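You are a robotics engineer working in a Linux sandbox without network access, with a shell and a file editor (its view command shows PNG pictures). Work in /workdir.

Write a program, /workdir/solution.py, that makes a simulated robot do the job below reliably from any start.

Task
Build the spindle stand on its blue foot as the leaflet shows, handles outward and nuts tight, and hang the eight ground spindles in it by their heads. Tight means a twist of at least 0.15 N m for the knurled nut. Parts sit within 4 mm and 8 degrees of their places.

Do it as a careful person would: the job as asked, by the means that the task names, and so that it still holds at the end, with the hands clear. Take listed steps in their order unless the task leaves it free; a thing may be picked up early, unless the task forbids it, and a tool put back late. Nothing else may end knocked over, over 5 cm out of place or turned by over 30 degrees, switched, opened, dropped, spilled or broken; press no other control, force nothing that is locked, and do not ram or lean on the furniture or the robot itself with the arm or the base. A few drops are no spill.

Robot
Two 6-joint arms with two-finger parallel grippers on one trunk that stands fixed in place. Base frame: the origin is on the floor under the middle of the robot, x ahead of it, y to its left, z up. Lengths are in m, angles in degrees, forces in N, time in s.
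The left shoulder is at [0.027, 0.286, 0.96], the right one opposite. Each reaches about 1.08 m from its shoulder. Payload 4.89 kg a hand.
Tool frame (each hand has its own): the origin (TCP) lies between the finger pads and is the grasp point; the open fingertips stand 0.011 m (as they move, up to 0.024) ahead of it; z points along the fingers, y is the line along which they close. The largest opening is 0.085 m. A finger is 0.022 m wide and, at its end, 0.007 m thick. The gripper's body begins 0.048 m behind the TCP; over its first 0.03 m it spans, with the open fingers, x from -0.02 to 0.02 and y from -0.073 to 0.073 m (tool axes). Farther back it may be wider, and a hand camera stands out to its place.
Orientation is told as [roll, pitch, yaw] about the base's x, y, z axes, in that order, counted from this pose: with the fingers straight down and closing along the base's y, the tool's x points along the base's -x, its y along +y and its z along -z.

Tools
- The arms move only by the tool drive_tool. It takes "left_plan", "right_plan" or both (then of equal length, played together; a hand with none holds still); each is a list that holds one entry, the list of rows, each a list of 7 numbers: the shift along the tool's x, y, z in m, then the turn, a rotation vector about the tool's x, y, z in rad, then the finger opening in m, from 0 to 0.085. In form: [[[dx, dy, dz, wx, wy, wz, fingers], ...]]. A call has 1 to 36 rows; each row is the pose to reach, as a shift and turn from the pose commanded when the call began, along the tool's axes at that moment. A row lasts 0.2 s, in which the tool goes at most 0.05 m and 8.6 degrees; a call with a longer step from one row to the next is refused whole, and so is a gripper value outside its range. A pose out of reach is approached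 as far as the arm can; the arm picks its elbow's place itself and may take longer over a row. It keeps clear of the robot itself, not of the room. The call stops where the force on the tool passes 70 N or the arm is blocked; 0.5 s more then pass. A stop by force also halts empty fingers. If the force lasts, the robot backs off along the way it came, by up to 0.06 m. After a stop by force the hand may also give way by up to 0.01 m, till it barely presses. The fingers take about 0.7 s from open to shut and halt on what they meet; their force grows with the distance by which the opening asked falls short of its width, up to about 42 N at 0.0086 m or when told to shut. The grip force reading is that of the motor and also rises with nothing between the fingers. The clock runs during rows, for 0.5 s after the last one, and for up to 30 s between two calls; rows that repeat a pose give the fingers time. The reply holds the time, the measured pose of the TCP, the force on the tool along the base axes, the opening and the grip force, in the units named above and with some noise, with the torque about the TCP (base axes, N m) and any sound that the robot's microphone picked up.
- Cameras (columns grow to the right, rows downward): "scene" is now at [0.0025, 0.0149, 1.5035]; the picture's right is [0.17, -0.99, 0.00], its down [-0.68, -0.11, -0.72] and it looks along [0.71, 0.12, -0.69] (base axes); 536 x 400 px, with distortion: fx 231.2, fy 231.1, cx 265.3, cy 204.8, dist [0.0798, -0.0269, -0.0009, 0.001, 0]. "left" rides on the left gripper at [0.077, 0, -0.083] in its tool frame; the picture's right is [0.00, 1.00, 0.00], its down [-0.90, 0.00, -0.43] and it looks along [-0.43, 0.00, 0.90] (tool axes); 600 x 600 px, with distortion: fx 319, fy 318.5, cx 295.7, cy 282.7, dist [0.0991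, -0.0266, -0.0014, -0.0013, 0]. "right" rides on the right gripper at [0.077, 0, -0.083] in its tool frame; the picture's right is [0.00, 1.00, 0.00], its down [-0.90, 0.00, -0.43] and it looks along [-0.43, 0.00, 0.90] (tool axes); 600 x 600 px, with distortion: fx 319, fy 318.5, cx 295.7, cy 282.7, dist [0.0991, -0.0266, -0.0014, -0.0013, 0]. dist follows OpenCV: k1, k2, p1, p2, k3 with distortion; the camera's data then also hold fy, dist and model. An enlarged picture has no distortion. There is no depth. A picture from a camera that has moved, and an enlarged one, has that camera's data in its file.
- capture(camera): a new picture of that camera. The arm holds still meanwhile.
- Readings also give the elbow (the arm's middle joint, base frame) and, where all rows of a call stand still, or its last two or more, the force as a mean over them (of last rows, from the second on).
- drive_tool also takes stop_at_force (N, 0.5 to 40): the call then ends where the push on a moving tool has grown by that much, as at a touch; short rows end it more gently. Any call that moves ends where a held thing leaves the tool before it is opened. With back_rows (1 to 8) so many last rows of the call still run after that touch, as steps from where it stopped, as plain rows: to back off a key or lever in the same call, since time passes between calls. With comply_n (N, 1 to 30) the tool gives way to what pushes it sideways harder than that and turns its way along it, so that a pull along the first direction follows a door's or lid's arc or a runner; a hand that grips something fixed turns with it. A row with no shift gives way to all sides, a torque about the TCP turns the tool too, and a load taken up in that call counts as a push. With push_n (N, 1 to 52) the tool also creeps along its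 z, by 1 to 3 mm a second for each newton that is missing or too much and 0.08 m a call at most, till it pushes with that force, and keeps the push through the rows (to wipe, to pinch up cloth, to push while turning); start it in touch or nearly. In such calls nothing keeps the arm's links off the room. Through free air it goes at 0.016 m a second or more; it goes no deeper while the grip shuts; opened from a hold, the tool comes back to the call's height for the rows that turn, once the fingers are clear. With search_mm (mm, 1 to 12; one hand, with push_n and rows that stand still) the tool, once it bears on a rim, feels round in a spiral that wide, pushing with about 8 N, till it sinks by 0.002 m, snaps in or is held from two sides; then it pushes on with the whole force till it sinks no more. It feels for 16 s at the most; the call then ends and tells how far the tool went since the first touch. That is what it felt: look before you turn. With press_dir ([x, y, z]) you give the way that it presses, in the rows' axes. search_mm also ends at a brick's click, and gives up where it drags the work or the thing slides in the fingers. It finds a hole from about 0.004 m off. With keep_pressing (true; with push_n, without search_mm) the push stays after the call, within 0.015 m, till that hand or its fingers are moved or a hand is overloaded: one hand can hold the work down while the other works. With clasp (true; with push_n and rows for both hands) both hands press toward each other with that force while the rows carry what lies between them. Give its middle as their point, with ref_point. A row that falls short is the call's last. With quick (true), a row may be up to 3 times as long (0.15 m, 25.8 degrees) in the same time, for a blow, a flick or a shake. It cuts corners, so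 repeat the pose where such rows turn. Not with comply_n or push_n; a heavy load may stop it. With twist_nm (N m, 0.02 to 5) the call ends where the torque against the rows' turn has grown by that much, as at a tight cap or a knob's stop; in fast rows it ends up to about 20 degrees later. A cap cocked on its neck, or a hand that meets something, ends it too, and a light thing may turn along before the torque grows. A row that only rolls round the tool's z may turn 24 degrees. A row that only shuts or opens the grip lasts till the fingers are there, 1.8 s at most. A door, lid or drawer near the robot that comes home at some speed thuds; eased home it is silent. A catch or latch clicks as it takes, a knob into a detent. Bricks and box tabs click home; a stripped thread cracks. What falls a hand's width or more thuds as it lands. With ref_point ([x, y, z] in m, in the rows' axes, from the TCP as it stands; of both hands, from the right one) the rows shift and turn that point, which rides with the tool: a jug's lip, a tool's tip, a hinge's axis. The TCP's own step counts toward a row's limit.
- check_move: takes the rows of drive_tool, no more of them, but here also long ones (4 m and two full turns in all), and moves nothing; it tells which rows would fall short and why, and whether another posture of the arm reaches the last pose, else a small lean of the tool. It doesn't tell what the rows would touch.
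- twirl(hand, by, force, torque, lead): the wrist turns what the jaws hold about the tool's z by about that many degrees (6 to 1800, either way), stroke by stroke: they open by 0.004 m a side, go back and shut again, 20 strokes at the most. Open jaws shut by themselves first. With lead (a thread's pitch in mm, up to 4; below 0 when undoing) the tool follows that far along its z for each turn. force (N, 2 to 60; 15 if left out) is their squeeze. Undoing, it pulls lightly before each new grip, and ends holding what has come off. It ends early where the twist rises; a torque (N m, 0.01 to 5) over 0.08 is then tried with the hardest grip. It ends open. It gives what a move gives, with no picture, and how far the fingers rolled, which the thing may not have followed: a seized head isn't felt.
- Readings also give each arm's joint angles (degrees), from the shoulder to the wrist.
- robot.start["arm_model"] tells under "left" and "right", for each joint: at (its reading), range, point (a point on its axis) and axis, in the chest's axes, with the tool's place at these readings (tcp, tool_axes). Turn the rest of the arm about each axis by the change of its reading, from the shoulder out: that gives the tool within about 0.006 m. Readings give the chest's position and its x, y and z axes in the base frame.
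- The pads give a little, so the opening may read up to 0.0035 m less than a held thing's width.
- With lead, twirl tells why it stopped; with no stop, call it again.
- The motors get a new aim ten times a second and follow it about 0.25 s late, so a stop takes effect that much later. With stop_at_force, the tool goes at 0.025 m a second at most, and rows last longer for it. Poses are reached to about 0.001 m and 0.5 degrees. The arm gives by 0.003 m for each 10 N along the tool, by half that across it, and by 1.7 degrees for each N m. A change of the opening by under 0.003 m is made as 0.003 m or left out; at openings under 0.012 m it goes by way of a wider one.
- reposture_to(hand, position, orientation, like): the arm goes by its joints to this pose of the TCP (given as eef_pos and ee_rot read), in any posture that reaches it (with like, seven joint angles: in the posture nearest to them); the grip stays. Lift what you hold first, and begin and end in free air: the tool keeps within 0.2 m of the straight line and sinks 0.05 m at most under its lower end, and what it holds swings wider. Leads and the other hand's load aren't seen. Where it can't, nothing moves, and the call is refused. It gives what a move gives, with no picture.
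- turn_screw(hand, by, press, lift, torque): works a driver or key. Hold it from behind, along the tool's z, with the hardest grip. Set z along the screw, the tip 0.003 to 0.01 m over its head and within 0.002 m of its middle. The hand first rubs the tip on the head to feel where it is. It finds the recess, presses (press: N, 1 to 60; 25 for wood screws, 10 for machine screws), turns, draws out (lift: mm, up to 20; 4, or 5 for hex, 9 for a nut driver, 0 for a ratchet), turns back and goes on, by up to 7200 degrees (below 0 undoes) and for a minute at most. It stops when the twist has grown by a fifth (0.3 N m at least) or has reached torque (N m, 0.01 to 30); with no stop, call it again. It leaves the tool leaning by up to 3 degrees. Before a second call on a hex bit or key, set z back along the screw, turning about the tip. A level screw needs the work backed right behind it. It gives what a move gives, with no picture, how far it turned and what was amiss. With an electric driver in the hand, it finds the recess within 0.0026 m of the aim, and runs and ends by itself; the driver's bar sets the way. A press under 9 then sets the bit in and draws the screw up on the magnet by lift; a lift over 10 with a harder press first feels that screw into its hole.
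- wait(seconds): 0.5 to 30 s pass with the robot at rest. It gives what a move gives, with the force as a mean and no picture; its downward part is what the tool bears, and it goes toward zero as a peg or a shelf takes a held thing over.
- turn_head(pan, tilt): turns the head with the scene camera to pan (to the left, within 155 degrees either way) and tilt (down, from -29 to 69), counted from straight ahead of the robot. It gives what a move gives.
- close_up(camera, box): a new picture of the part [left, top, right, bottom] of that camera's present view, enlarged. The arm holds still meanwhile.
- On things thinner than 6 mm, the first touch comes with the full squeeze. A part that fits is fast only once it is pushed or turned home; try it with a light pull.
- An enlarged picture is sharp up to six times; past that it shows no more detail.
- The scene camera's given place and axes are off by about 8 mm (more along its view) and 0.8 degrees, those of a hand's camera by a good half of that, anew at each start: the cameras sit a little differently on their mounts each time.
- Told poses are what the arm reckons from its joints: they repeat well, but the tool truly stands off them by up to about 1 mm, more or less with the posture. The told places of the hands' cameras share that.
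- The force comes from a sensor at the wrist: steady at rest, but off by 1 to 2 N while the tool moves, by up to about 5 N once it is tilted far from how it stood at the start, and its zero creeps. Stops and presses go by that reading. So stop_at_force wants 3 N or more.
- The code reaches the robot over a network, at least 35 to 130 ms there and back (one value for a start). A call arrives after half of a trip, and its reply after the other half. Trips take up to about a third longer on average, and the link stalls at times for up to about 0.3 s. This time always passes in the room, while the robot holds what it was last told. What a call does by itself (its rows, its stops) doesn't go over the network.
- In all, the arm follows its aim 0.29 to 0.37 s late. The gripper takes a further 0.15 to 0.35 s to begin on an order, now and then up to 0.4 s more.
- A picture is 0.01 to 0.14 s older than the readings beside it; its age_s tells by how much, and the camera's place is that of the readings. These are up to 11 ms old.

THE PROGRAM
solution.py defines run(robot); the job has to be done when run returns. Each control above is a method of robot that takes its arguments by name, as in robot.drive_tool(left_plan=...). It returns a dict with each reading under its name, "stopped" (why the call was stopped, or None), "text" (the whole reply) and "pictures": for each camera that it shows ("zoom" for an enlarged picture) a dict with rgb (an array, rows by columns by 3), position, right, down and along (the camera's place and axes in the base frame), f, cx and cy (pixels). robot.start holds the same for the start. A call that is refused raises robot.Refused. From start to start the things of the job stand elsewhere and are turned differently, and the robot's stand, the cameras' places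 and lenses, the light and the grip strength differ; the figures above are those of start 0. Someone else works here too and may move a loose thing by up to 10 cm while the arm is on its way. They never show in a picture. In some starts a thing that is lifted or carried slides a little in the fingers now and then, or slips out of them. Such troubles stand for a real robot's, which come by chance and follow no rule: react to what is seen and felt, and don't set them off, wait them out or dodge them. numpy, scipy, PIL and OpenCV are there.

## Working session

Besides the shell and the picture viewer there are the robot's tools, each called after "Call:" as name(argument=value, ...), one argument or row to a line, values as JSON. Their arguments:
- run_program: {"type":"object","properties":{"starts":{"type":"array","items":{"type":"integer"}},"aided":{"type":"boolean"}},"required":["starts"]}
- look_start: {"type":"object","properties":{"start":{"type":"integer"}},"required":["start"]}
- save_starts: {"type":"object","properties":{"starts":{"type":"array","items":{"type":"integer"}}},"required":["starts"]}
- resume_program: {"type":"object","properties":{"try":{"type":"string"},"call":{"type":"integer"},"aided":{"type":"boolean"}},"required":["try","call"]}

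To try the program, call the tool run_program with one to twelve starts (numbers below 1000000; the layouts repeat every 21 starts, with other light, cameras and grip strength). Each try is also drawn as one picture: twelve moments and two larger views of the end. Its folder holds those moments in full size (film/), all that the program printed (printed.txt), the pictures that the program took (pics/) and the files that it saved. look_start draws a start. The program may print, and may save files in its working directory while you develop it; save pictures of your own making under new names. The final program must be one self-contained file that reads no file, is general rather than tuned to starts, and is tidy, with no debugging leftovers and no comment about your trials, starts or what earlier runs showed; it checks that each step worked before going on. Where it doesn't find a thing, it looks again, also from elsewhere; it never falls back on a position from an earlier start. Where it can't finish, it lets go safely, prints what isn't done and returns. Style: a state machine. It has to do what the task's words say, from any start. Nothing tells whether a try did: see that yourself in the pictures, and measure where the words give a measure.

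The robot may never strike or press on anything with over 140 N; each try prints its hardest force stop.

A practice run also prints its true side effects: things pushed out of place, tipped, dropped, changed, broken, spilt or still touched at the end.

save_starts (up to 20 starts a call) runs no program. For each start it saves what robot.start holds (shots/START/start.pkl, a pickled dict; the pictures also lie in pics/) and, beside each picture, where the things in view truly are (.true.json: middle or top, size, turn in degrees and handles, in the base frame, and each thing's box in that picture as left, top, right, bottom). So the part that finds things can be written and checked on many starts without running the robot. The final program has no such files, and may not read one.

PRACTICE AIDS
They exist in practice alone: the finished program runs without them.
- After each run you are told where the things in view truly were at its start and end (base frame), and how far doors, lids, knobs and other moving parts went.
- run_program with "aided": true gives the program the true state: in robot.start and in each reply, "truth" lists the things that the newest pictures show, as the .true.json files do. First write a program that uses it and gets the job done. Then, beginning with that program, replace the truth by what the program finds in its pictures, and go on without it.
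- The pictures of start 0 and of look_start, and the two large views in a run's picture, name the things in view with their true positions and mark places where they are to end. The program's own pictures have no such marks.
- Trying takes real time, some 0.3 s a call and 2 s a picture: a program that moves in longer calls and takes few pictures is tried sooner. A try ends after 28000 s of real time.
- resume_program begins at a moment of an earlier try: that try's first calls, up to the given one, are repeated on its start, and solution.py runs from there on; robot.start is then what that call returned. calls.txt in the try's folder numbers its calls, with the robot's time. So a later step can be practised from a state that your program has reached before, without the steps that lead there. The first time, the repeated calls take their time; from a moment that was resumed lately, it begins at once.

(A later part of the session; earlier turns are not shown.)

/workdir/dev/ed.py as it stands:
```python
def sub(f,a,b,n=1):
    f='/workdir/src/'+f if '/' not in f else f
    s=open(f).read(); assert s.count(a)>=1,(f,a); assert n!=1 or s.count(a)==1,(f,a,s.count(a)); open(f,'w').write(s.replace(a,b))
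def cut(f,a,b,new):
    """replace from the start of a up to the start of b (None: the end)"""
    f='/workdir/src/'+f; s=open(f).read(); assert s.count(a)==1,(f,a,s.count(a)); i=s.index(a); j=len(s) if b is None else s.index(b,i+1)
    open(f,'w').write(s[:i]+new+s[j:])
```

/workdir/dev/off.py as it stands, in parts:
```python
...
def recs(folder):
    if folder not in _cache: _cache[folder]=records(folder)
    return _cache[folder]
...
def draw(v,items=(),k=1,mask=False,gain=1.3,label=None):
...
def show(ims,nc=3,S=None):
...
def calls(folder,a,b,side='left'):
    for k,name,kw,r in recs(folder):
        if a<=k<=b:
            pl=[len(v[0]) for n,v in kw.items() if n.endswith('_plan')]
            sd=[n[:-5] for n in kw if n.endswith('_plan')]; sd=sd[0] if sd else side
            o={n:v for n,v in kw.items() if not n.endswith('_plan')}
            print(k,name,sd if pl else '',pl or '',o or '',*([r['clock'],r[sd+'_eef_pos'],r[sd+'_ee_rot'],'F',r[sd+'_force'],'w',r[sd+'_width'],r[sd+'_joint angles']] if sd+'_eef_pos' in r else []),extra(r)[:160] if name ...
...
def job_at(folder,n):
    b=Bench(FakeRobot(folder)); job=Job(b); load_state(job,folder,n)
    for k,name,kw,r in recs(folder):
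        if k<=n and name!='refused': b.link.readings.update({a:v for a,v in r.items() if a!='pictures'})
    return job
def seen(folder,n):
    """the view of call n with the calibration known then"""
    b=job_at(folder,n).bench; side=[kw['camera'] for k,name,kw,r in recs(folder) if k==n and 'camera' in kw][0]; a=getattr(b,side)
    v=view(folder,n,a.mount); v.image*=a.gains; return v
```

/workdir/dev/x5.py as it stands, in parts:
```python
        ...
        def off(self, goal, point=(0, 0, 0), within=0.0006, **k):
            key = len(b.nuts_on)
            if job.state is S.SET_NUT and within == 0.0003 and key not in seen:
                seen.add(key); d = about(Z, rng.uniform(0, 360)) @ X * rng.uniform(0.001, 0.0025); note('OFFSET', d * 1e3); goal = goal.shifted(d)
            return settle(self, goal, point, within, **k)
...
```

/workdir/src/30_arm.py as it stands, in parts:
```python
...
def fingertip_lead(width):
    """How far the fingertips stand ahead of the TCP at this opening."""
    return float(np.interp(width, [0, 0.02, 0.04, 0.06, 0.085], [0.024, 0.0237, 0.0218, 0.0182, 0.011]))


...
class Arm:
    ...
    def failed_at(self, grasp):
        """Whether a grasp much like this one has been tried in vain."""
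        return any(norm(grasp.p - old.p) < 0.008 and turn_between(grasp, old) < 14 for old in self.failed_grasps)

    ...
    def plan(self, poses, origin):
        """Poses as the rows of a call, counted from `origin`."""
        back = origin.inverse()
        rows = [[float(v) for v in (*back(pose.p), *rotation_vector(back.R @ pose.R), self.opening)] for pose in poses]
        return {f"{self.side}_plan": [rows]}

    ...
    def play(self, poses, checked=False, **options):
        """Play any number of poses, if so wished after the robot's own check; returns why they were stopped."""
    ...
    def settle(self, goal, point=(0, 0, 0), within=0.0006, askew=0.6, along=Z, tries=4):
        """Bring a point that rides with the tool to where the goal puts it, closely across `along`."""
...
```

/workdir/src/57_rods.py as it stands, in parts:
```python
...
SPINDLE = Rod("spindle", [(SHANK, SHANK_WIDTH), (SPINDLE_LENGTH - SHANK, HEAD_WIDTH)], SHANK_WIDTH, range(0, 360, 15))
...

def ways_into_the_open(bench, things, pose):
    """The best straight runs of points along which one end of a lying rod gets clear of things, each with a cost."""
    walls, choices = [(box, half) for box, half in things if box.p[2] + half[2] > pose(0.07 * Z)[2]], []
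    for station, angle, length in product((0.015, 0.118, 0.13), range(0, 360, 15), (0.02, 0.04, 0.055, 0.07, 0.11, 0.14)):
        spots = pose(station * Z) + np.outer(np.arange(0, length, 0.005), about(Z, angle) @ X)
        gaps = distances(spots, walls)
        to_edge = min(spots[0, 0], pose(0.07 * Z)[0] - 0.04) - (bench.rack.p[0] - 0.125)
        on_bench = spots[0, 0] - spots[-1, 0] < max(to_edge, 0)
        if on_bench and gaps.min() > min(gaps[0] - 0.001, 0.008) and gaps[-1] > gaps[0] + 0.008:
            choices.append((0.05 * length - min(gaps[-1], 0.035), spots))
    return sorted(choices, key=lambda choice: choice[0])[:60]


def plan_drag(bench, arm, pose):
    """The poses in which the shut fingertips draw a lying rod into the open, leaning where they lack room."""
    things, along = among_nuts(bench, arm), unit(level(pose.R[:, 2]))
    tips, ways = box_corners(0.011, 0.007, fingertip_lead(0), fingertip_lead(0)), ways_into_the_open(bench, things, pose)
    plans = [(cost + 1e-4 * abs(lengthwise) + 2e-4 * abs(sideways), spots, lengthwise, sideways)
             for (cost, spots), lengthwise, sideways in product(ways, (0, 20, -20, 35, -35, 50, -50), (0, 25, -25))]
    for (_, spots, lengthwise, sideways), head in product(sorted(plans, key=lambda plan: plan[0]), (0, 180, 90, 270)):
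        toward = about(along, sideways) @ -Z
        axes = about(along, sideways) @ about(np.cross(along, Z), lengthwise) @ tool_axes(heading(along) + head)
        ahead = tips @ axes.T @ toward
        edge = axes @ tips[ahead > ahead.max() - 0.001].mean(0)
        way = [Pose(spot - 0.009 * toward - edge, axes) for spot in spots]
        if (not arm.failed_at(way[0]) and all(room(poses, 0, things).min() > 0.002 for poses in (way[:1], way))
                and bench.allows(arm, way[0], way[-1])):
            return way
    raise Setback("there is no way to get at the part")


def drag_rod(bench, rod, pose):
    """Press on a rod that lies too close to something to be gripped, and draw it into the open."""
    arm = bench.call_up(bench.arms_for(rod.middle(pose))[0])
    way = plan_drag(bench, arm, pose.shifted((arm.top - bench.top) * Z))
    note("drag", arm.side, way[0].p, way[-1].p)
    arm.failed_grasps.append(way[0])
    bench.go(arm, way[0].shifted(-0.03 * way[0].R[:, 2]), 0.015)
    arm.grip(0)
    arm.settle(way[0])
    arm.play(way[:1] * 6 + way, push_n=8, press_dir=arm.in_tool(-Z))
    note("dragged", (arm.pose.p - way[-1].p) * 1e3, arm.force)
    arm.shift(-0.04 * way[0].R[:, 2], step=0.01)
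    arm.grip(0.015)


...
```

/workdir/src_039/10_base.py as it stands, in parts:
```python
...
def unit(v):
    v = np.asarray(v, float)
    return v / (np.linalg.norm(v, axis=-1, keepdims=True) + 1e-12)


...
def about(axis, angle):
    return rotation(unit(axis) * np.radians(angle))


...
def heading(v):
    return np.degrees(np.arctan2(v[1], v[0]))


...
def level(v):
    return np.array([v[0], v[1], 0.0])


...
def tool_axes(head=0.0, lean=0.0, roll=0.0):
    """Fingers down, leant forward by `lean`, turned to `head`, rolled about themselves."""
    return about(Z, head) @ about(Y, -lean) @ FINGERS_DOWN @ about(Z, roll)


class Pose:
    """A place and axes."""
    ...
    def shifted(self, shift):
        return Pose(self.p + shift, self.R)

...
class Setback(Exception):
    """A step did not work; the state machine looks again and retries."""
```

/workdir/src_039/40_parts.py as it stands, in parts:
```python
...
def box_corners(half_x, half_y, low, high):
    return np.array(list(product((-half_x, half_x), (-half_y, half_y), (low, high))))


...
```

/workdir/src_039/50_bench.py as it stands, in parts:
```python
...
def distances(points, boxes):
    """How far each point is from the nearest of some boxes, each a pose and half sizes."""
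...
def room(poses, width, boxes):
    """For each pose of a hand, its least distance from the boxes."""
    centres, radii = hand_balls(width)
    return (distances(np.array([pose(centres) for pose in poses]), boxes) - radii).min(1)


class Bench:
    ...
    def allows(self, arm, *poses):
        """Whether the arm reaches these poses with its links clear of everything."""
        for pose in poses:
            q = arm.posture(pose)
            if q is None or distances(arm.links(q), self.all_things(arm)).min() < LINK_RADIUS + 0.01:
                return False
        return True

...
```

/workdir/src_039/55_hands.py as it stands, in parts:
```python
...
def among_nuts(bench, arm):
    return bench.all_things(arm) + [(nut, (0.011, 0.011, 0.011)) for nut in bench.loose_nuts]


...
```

```bash
cd /workdir && cat > /tmp/b.py <<'E'
exec(open('dev/off.py').read())
ims=[]
for f,ns in (('040_start221',((575,587),(622,635),(661,674),(700,713),(739,752))),('040_start213',((526,538),)),('040_start212',((601,613),))):
    for a,c in ns:
        k=[k for k,name,kw,r in recs(f) if a<=k<=c and r.get('pictures')]
        v=seen(f,k[-2]); ims.append(draw(v,label=f[-3:]+' '+str(k[-2])))
show(ims,nc=4,S=450)
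E
python3 /tmp/b.py; grep "spindles \[\|rack \[\|rack by" runs/040_start221/log.txt | tail -22 | cut -c1-130; grep "spindles \[" runs/040_start213/log.txt | tail -1 | cut -c1-130;  grep "spindles \[" runs/040_start212/log.txt | tail -1 | cut -c1-130; python3 - <<'E'
exec(open('dev/off.py').read())
calls('040_start213',539,544,'right'); calls('040_start212',614,622,'right')
E
```

```text
#529 rack by block [-0.0723 -0.7613  0.    ] -0.0826 0.5833
#547 rack [ 0.7661 -0.0307  0.7493] 0.0 0.8555
#560 rack by block [-0.0272  0.2097  0.    ] -0.056 0.6042
#574 spindles [(array([0.7144, 0.1098, 0.7471]), array([0.9993, 0.035 , 0.0161]), np.float64(0.73)), (array([1.0254, 0.189 , 0.753
#587 spindles [(array([0.7147, 0.1101, 0.7465]), array([0.9992, 0.0271, 0.0288]), np.float64(0.89)), (array([0.6835, 0.075 , 0.856
#602 rack by block [-11.9223  12.9962   0.    ] -3.4332 0.5
#605 rack by block [-11.7013  11.7351   0.    ] -3.2845 0.4583
#608 rack by block [-10.3738  14.5396   0.    ] -3.4393 0.7083
#622 spindles [(array([0.7134, 0.1334, 0.7477]), array([0.9973, 0.0721, 0.01  ]), np.float64(0.62)), (array([ 0.8376, -0.013 ,  0.
#635 spindles [(array([0.7141, 0.1346, 0.7459]), array([0.9984, 0.0433, 0.0362]), np.float64(0.67)), (array([0.7011, 0.1099, 0.788
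#647 rack by block [-1.0234  2.3372  0.    ] 0.0458 0.5833
#661 spindles [(array([0.7115, 0.1377, 0.7462]), array([ 0.9972,  0.0744, -0.0089]), np.float64(0.69)), (array([1.0277, 0.1895, 0.
#674 spindles [(array([0.7122, 0.1374, 0.7461]), array([0.9985, 0.0458, 0.0307]), np.float64(0.69)), (array([0.6732, 0.1247, 0.774
#686 rack by block [-0.2049  1.2702  0.    ] -0.1653 0.5833
#700 spindles [(array([0.7107, 0.1401, 0.7461]), array([ 0.9993,  0.0332, -0.0147]), np.float64(0.77)), (array([0.6236, 0.0811, 0.
#713 spindles [(array([0.7099, 0.1399, 0.7459]), array([0.9992, 0.0036, 0.0393]), np.float64(0.72)), (array([0.6712, 0.1279, 0.772
#725 rack by block [0.0333 0.2721 0.    ] -0.0442 0.5833
#739 spindles [(array([0.7099, 0.1419, 0.7466]), array([ 0.9992, -0.0379, -0.0098]), np.float64(0.81)), (array([ 0.6676, -0.0284, 
#752 spindles [(array([0.7098, 0.1426, 0.7459]), array([ 0.9978, -0.0577,  0.0332]), np.float64(0.75)), (array([0.6288, 0.141 , 0.
#756 rack [ 0.7545 -0.0121  0.7493] -4.0 0.8439
#769 rack by block [ 0.0664 -0.2633  0.    ] 0.0356 0.6042
#804 rack by block [ 0.0874 -0.473   0.    ] -0.1003 0.6042
#538 spindles [(array([0.6749, 0.0397, 0.7451]), array([ 0.9999, -0.004 ,  0.0149]), np.float64(0.85)), (array([0.7071, 0.113 , 0.
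#613 spindles [(array([0.7981, 0.0284, 0.7471]), array([-0.9971, -0.0704,  0.0281]), np.float64(0.81)), (array([0.7461, 0.0915, 0.
539 check_move right [16]  every row is in reach
540 drive_tool right [16]  910.4 [0.6055, 0.0401, 0.8017] [-0.1, -11.0, -0.2] F [-1.6, 1.4, 0.1] w 0.0172 [31.3, 40.3, 0.0, 91.5, 141.1, 95.7, 31.0] 
541 drive_tool right [3] {'stop_at_force': 6} 912.8 [0.6131, 0.0402, 0.7661] [-0.1, -11.0, -0.2] F [-1.1, 1.0, 0.4] w 0.0172 [31.0, 44.2, 0.0, 90.9, 144.5, 95.7, 30.7] 
542 drive_tool right [1]  914.1 [0.6131, 0.0401, 0.7661] [-0.1, -11.0, -0.2] F [-1.0, 1.1, 0.3] w 0.0 [31.0, 44.2, 0.0, 90.9, 144.5, 95.7, 30.7] 
543 drive_tool right [1]  915.6 [0.6131, 0.0401, 0.7661] [-0.1, -11.0, -0.2] F [-1.0, 1.0, 0.3] w 0.0168 [31.0, 44.2, 0.0, 90.9, 144.5, 95.7, 30.7] 
544 drive_tool right [3]  916.9 [0.6068, 0.0394, 0.8002] [-0.1, -11.0, -0.2] F [-1.0, 1.0, -0.4] w 0.0168 [31.2, 40.5, 0.0, 91.4, 141.2, 95.7, 30.9] 
614 check_move right [26]  every row is in reach
615 drive_tool right [26]  1038.2 [0.8082, 0.0294, 0.9894] [-2.4, -4.2, 111.8] F [-0.5, -1.0, 0.4] w 0.0166 [21.0, 57.9, 0.0, 26.2, 86.4, 85.8, -90.7] 
616 check_move right [19]  every row is in reach
617 drive_tool right [19]  1042.8 [0.8592, 0.0164, 0.803] [-14.8, -1.6, -176.2] F [-1.2, -1.7, 0.3] w 0.0166 [16.2, 69.4, 0.0, 31.8, 102.9, 75.2, -167.1] 
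618 drive_tool right [3]  1044.1 [0.8587, 0.0184, 0.8005] [-14.8, -1.6, -176.2] F [-0.9, -1.3, 1.1] w 0.0166 [16.4, 69.6, 0.0, 31.8, 103.1, 75.2, -167.0] 
619 drive_tool right [3] {'stop_at_force': 6} 1046.5 [0.8567, 0.0271, 0.767] [-14.8, -1.6, -176.2] F [0.0, -1.9, 1.1] w 0.017 [16.9, 71.9, 0.0, 32.0, 105.8, 75.3, -166.4] 
620 drive_tool right [1]  1048.2 [0.857, 0.027, 0.7701] [-15.4, -1.5, -176.2] F [-1.4, -1.2, 5.5] w 0.0 [16.8, 71.6, 0.0, 32.4, 106.1, 74.7, -166.6] 
621 drive_tool right [1]  1050.4 [0.8569, 0.027, 0.7702] [-15.4, -1.5, -176.2] F [-0.6, -1.5, -0.2] w 0.0166 [16.8, 71.5, 0.0, 32.5, 106.1, 74.7, -166.6] 
622 drive_tool right [3]  1051.7 [0.8582, 0.0176, 0.8008] [-15.4, -1.4, -176.2] F [-1.0, -1.6, -0.7] w 0.0166 [16.2, 69.1, 0.0, 32.9, 103.9, 74.7, -167.2] 
```

View /workdir/pics/m.png

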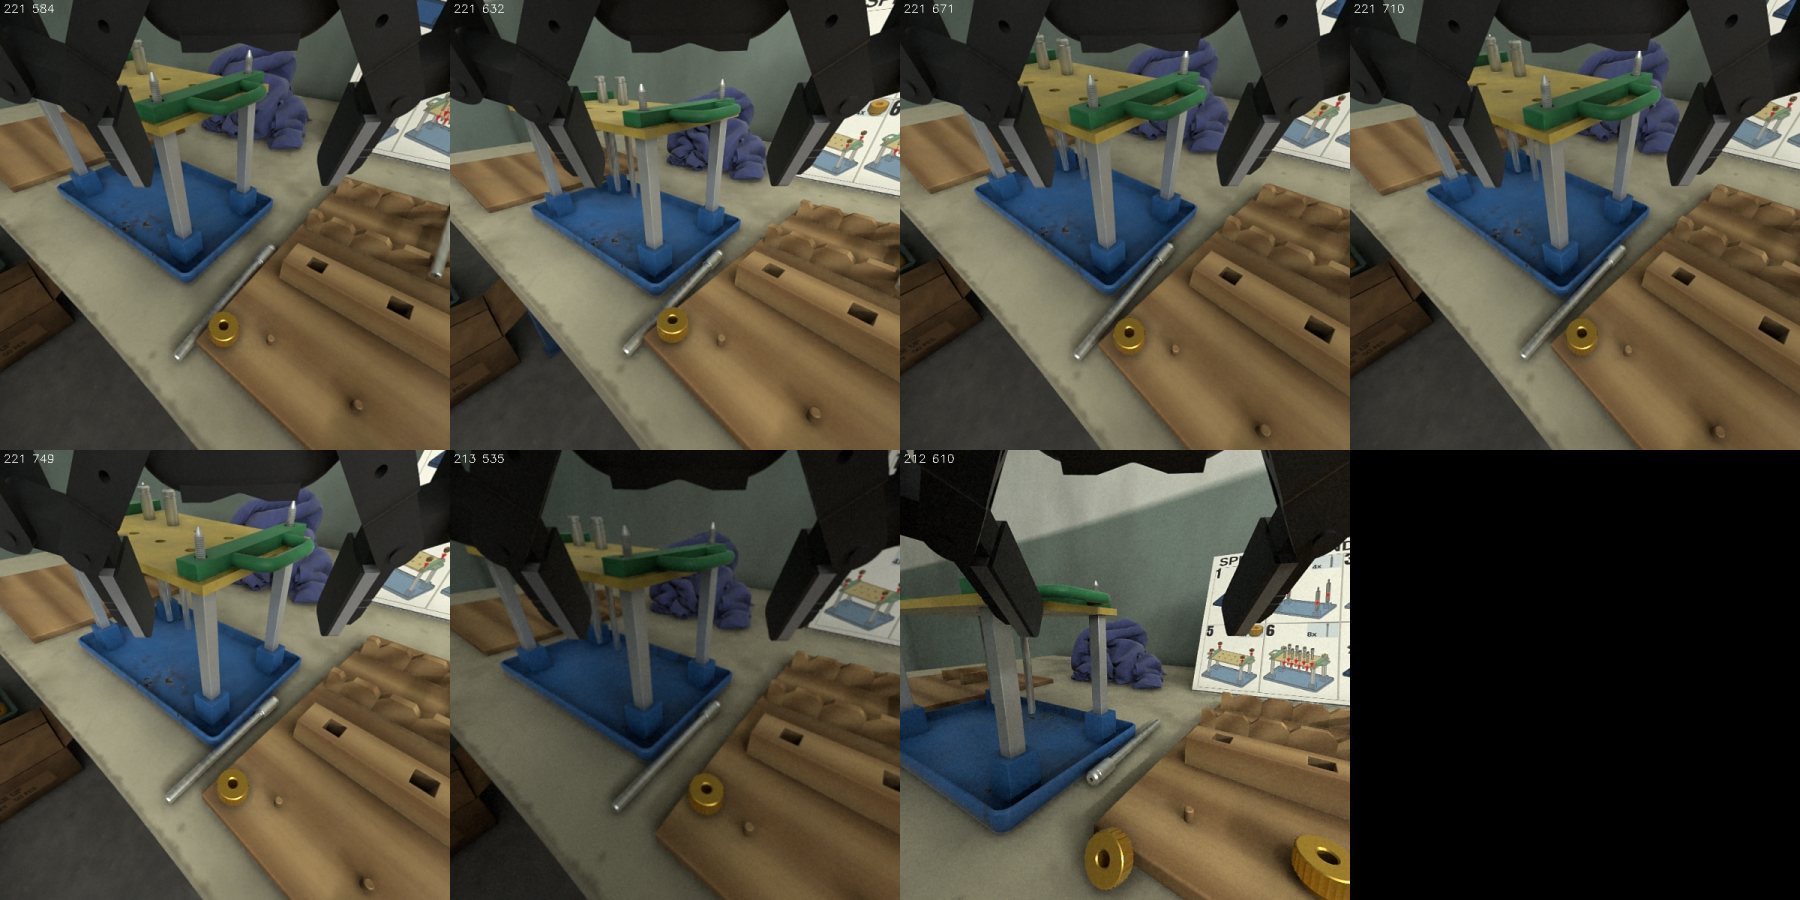

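```bash
cd /workdir && python3 - <<'E'
exec(open('dev/ed.py').read())
cut('57_rods.py','def ways_into_the_open','def drag_rod','''def ways_into_the_open(bench, things, pose):
    """The best straight runs of points along which one end of a lying rod gets clear of things, each with a cost."""
    walls, choices = [(box, half) for box, half in things if box.p[2] + half[2] > pose(0.07 * Z)[2]], []
    lengths = (0.015, 0.025, 0.04, 0.055, 0.07, 0.11)
    for station, angle, length in product((0.005, 0.015, 0.118, 0.133), range(0, 360, 15), lengths):
        spots = pose(station * Z) + np.outer(np.arange(0, length + 0.001, 0.005), about(Z, angle) @ X)
        trail = spots[-1] + np.outer(np.arange(0, 0.125, 0.005), unit(pose((0.14 - station) * Z) - spots[-1]))
        gaps = distances(spots, walls)
        to_edge = min(spots[0, 0], pose(0.07 * Z)[0] - 0.04) - (bench.rack.p[0] - 0.125)
        on_bench = spots[0, 0] - spots[-1, 0] < max(to_edge, 0)
        if on_bench and gaps.min() > min(gaps[0] - 0.001, 0.008) and gaps[-1] > gaps[0] + 0.005:
            jams = distances(trail, walls).min() < 0.001
            choices.append((0.05 * length - min(gaps[-1], 0.035) + 0.02 * jams, spots))
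    return sorted(choices, key=lambda choice: choice[0])[:80]


def plan_drag(bench, arm, rod, pose):
    """The poses in which the shut fingertips draw a lying rod into the open, leaning where they lack room."""
    things, along = among_nuts(bench, arm), unit(level(pose.R[:, 2]))
    tips, ways = box_corners(0.011, 0.007, fingertip_lead(0), fingertip_lead(0)), ways_into_the_open(bench, things, pose)
    plans = [(cost + 1e-4 * abs(lengthwise) + 2e-4 * abs(sideways), spots, lengthwise, sideways)
             for (cost, spots), lengthwise, sideways in product(ways, (0, 20, -20, 35, -35, 50, -50), (0, 25, -25))]
    for (_, spots, lengthwise, sideways), head in product(sorted(plans, key=lambda plan: plan[0]), (0, 180, 90, 270)):
        toward = about(along, sideways) @ -Z
        axes = about(along, sideways) @ about(np.cross(along, Z), lengthwise) @ tool_axes(heading(along) + head)
        ahead = tips @ axes.T @ toward
        edge = axes @ tips[ahead > ahead.max() - 0.001].mean(0)
        way = [Pose(spot - rod.width / 2 * toward - edge, axes) for spot in spots]
        if (not arm.failed_at(way[0]) and all(room(poses, 0, things).min() > 0.001 for poses in (way[:1], way))
                and bench.allows(arm, way[0], way[-1])):
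            return way
    raise Setback("there is no way to get at the part")


''')
sub('src/57_rods.py','way = plan_drag(bench, arm, pose','way = plan_drag(bench, arm, rod, pose')
sub('src/57_rods.py','''    arm.settle(way[0])
    arm.play(way[:1] * 6 + way, push_n=8''','''    way = [pose.shifted(0.005 * Z) for pose in way]
    arm.settle(way[0])
    arm.play(way[:1] * 6 + way, push_n=8''')
E
cat > /tmp/a.py <<'E'
exec(open('dev/off.py').read())
print=_b.print
cases=[('039_start143',958,m,a) for m,a in (([0.6606,-0.0187,0.7446],[0.9797,0.2002,0.0008]),([0.6612,-0.0204,0.747],[0.9857,0.1613,0.049]),([0.6906,-0.0157,0.7446],[0.9897,0.1002,0.0008]),([0.6906,-0.0157,0.7446],[-0.9897,-0.1002,0.0008]),([0.72,-0.0137,0.7446],[0.9897,0.1002,0.0008]))]
cases+=[('040_start221',587,[0.7147, 0.1101, 0.7465],[0.9992, 0.0271, 0.0288]),('040_start221',635,[0.7141, 0.1346, 0.7459],[0.9984, 0.0433, 0.0362]),('040_start221',713,[0.7099, 0.1399, 0.7459],[0.9992, 0.0036, 0.0393])]
for f,n,mid,ax in cases:
    b=job_at(f,n).bench; b.right.failed_grasps=[]
    along=unit(np.array(ax)); aside=unit(np.cross(Z,along))
    pose=Pose(np.array(mid)-SPINDLE.length/2*along,np.column_stack([np.cross(aside,along),aside,along]))
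    for arm in (b.right,):
        t=time.process_time()
        try:
            w=plan_drag(b,arm,SPINDLE,pose); print(f,n,arm.side,w[0](0.024*Z),w[-1](0.024*Z),w[0].R[:,0].round(2),w[0].R[:,2].round(2),round(time.process_time()-t,1))
        except Setback as e: print(arm.side,e,time.process_time()-t)
E
python3 /tmp/a.py
```

```text
039_start143 958 right [ 0.607  -0.0296  0.7523] [ 0.5894 -0.012   0.7523] [-0.92 -0.19 -0.34] [ 0.34  0.07 -0.94] 0.3
039_start143 958 right [ 0.6073 -0.0292  0.7516] [ 0.5897 -0.0115  0.7516] [-0.93 -0.15 -0.34] [ 0.34  0.06 -0.94] 0.3
039_start143 958 right [ 0.7534 -0.011   0.7483] [0.8211 0.0071 0.7483] [-0.99 -0.1   0.  ] [-0.04  0.42 -0.91] 0.4
039_start143 958 right [ 0.7554 -0.0108  0.7482] [0.8231 0.0073 0.7482] [-0.99 -0.1   0.  ] [-0.04  0.42 -0.91] 0.4
039_start143 958 right [ 0.7828 -0.009   0.7483] [0.8215 0.0013 0.7483] [-0.99 -0.1   0.  ] [-0.04  0.42 -0.91] 0.6
040_start221 587 right [0.6498 0.1083 0.7486] [0.6498 0.1483 0.7486] [ 0.03 -1.    0.  ] [ 0.  0. -1.] 0.3
040_start221 635 right [0.6492 0.1318 0.7475] [0.6315 0.1495 0.7475] [ 0.04 -1.    0.  ] [ 0.  0. -1.] 0.3
040_start221 713 right [0.645  0.1397 0.7473] [0.632  0.1472 0.7473] [-1. -0.  0.] [ 0.  0. -1.] 0.3
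```

```bash
cd /workdir && python3 - <<'E'
exec(open('dev/ed.py').read())
sub('src/57_rods.py','''    for (_, spots, lengthwise, sideways), head in product(sorted(plans, key=lambda plan: plan[0]), (0, 180, 90, 270)):
''','''    plans.sort(key=lambda plan: plan[0])
    for margin, (_, spots, lengthwise, sideways), head in product((0.003, 0.001), plans, (0, 180, 90, 270)):
''')
sub('src/57_rods.py','all(room(poses, 0, things).min() > 0.001 for','all(room(poses, 0, things).min() > margin for')
E
python3 /tmp/a.py; python3 - <<'E'
exec(open('/workdir/dev/off.py').read())
calls('040_start1002',222,227)
E
sed -n '/^def over_studs/,/^def /p' src/64_plate.py
```

```text
039_start143 958 right [ 0.607  -0.0296  0.7523] [ 0.5894 -0.012   0.7523] [-0.92 -0.19 -0.34] [ 0.34  0.07 -0.94] 0.4
039_start143 958 right [ 0.6073 -0.0292  0.7516] [ 0.5897 -0.0115  0.7516] [-0.93 -0.15 -0.34] [ 0.34  0.06 -0.94] 0.4
039_start143 958 right [ 0.6261 -0.0239  0.7482] [ 0.5561 -0.0239  0.7482] [-0.99 -0.1   0.  ] [-0.04  0.42 -0.91] 0.7
039_start143 958 right [ 0.6281 -0.0237  0.7483] [ 0.5581 -0.0237  0.7483] [-0.99 -0.1   0.  ] [-0.04  0.42 -0.91] 0.8
039_start143 958 right [ 0.7828 -0.009   0.7483] [0.8215 0.0013 0.7483] [-0.99 -0.1   0.  ] [-0.04  0.42 -0.91] 0.5
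040_start221 587 right [0.6601 0.1086 0.7524] [0.6601 0.1486 0.7524] [-0.94 -0.03 -0.34] [ 0.34  0.01 -0.94] 0.4
040_start221 635 right [0.6582 0.1322 0.7539] [0.6405 0.1499 0.7539] [-0.82 -0.04 -0.57] [ 0.57  0.02 -0.82] 0.3
040_start221 713 right [0.645  0.1397 0.7473] [0.632  0.1472 0.7473] [ 0. -1.  0.] [ 0.  0. -1.] 0.3
222 capture   {'camera': 'right'} 
223 drive_tool left [10] {'stop_at_force': 8} 338.4 [0.6834, 0.2724, 0.8765] [90.8, 0.0, -90.7] F [2.4, 1.7, -0.8] w 0.006 [1.6, 61.1, 0.0, 116.8, 268.7, 90.8, -90.0] stopped in row 10 (left hand): the force on the tool changed by as much as was asked; the commanded pose now lies on the row's line, as far along as the tool go
224 drive_tool left [1]  339.9 [0.6835, 0.2724, 0.8765] [90.7, 0.0, -90.7] F [2.1, 1.4, -1.6] w 0.03 [1.6, 61.1, 0.0, 116.8, 268.7, 90.8, -90.0] 
225 drive_tool left [4]  341.2 [0.6523, 0.272, 0.877] [90.3, -0.1, -90.8] F [1.9, 1.7, -2.3] w 0.03 [1.8, 60.8, 0.0, 121.5, 272.6, 91.0, -89.9] left hand out of reach, approached as far as the arm can: row 3 (row 3: joint 4 at its end (1 is at the shoulder); short by 0.018 m and 0.0 degrees)
226 capture   {'camera': 'right'} 
227 check_move right [19]  every row is in reach
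def over_studs(bench, held):
    """The pose of the plate over the studs, turned so that the left hand can hold it there; or None."""
    overs = [bench.stand @ Pose((STUD_TIP + PLATE_THICKNESS + 0.008) * Z, about(Z, turn)) for turn in (0, 180)]
    for over in sorted(overs, key=lambda over: norm((over @ held.inverse()).p - bench.left.base)):
        hands = [(over @ held.inverse()).shifted(-down * Z) for down in (0.0, 0.04)]
        if bench.allows(bench.left, *hands) and room(hands, 0.03, bench.tall_things()).min() > 0.003:
            return over
    return None


def loose_handles(bench, view, near):
```

```bash
cd /workdir && python3 dev/final.py && wc -l final.py && cp final.py solution.py && python3 -c "import ast;ast.parse(open('solution.py').read())" && cat dev/final.py && ls src runs | head -80
```

```text
unused in socket_shape {'eye'}
unused in block_shape {'eye'}
unused in hole_shape {'eye'}
unused in plate_shape {'eye'}
unused in handle_in_hand {'share'}
unused in head_face {'eye'}
never used: set()
undefined: set()
long lines: [(1284, 132)] lines 3180
3180 final.py
"""src/*.py without the development lines -> solution.py"""
import ast, glob, re, builtins
text = ''.join(open(f).read() for f in sorted(glob.glob('/workdir/src/*.py')))
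text = '\n'.join(l for l in text.split('\n') if not re.match(r'\s*(note\(|checkpoint\(self\))', l))
text = re.sub(r'\n{4,}', '\n\n\n', text)
tree = ast.parse(text)
assert 'note(' not in text and '__import__' not in text
for fn in ast.walk(tree):
    if isinstance(fn, ast.FunctionDef):
        st = {n.id for n in ast.walk(fn) if isinstance(n, ast.Name) and isinstance(n.ctx, ast.Store)} | {a.arg for a in fn.args.args}
        ld = {n.id for n in ast.walk(fn) if isinstance(n, ast.Name) and isinstance(n.ctx, ast.Load)}
        if st - ld - {'_', 'self'}: print('unused in', fn.name, st - ld - {'_', 'self'})
used = {n.id for n in ast.walk(tree) if isinstance(n, ast.Name) and isinstance(n.ctx, ast.Load)} | {n.attr for n in ast.walk(tree) if isinstance(n, ast.Attribute)}
defined = {n.name for n in ast.walk(tree) if isinstance(n, (ast.FunctionDef, ast.ClassDef))}
top = {t.id for n in tree.body if isinstance(n, ast.Assign) for x in n.targets for t in ast.walk(x) if isinstance(t, ast.Name)}
imports = {(a.asname or a.name) for n in tree.body if isinstance(n, (ast.Import, ast.ImportFrom)) for a in n.names}
states = {s.lower() for s in re.findall(r'(\w+) = auto', text)}
print('never used:', {d for d in (defined | top | imports) - used - states if not d.startswith('__')} - {'run'})
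stored = {n.id for n in ast.walk(tree) if isinstance(n, ast.Name) and isinstance(n.ctx, ast.Store)} | {a.arg for n in ast.walk(tree) if isinstance(n, ast.arguments) for a in n.args + n.kwonlyargs + [x for x in (n.vararg, n.kwarg) if x]} | {n.name for n in ast.walk(tree) if isinstance(n, ast.ExceptHandler)}
print('undefined:', {n.id for n in ast.walk(tree) if isinstance(n, ast.Name)} - stored - defined - imports - set(dir(builtins)))
print('long lines:', [(i + 1, len(l)) for i, l in enumerate(text.split('\n')) if len(l) > 130], 'lines', text.count('\n'))
open('/workdir/final.py', 'w').write(text)
runs:
002_start1
003_start0
004_start0
005_start0
006_start0
007_start0
008_start1
009_start1
010_start1
011_start1
012_start1
013_start1
014_start1
015_start1
016_start1
017_start1
018_start1
019_start0
019_start2
020_start2
022_start3
022_start4
023_start10
023_start3
023_start4
023_start5
023_start6
023_start7
023_start8
023_start9
024_start28
024_start30
024_start31
024_start32
024_start33
024_start34
024_start35
024_start36
024_start37
024_start38
024_start39
024_start40
025_start42
025_start43
025_start44
025_start45
025_start46
025_start47
025_start48
025_start49
025_start50
025_start51
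025_start53
025_start58
026_start47
027_start47
028_start1
028_start10
028_start11
028_start2
028_start3
028_start45
028_start5
028_start50
028_start6
028_start7
028_start8
028_start9
029_start63
029_start64
029_start65
029_start66
029_start67
029_start68
029_start69
029_start70
029_start71
029_start72
029_start73
```

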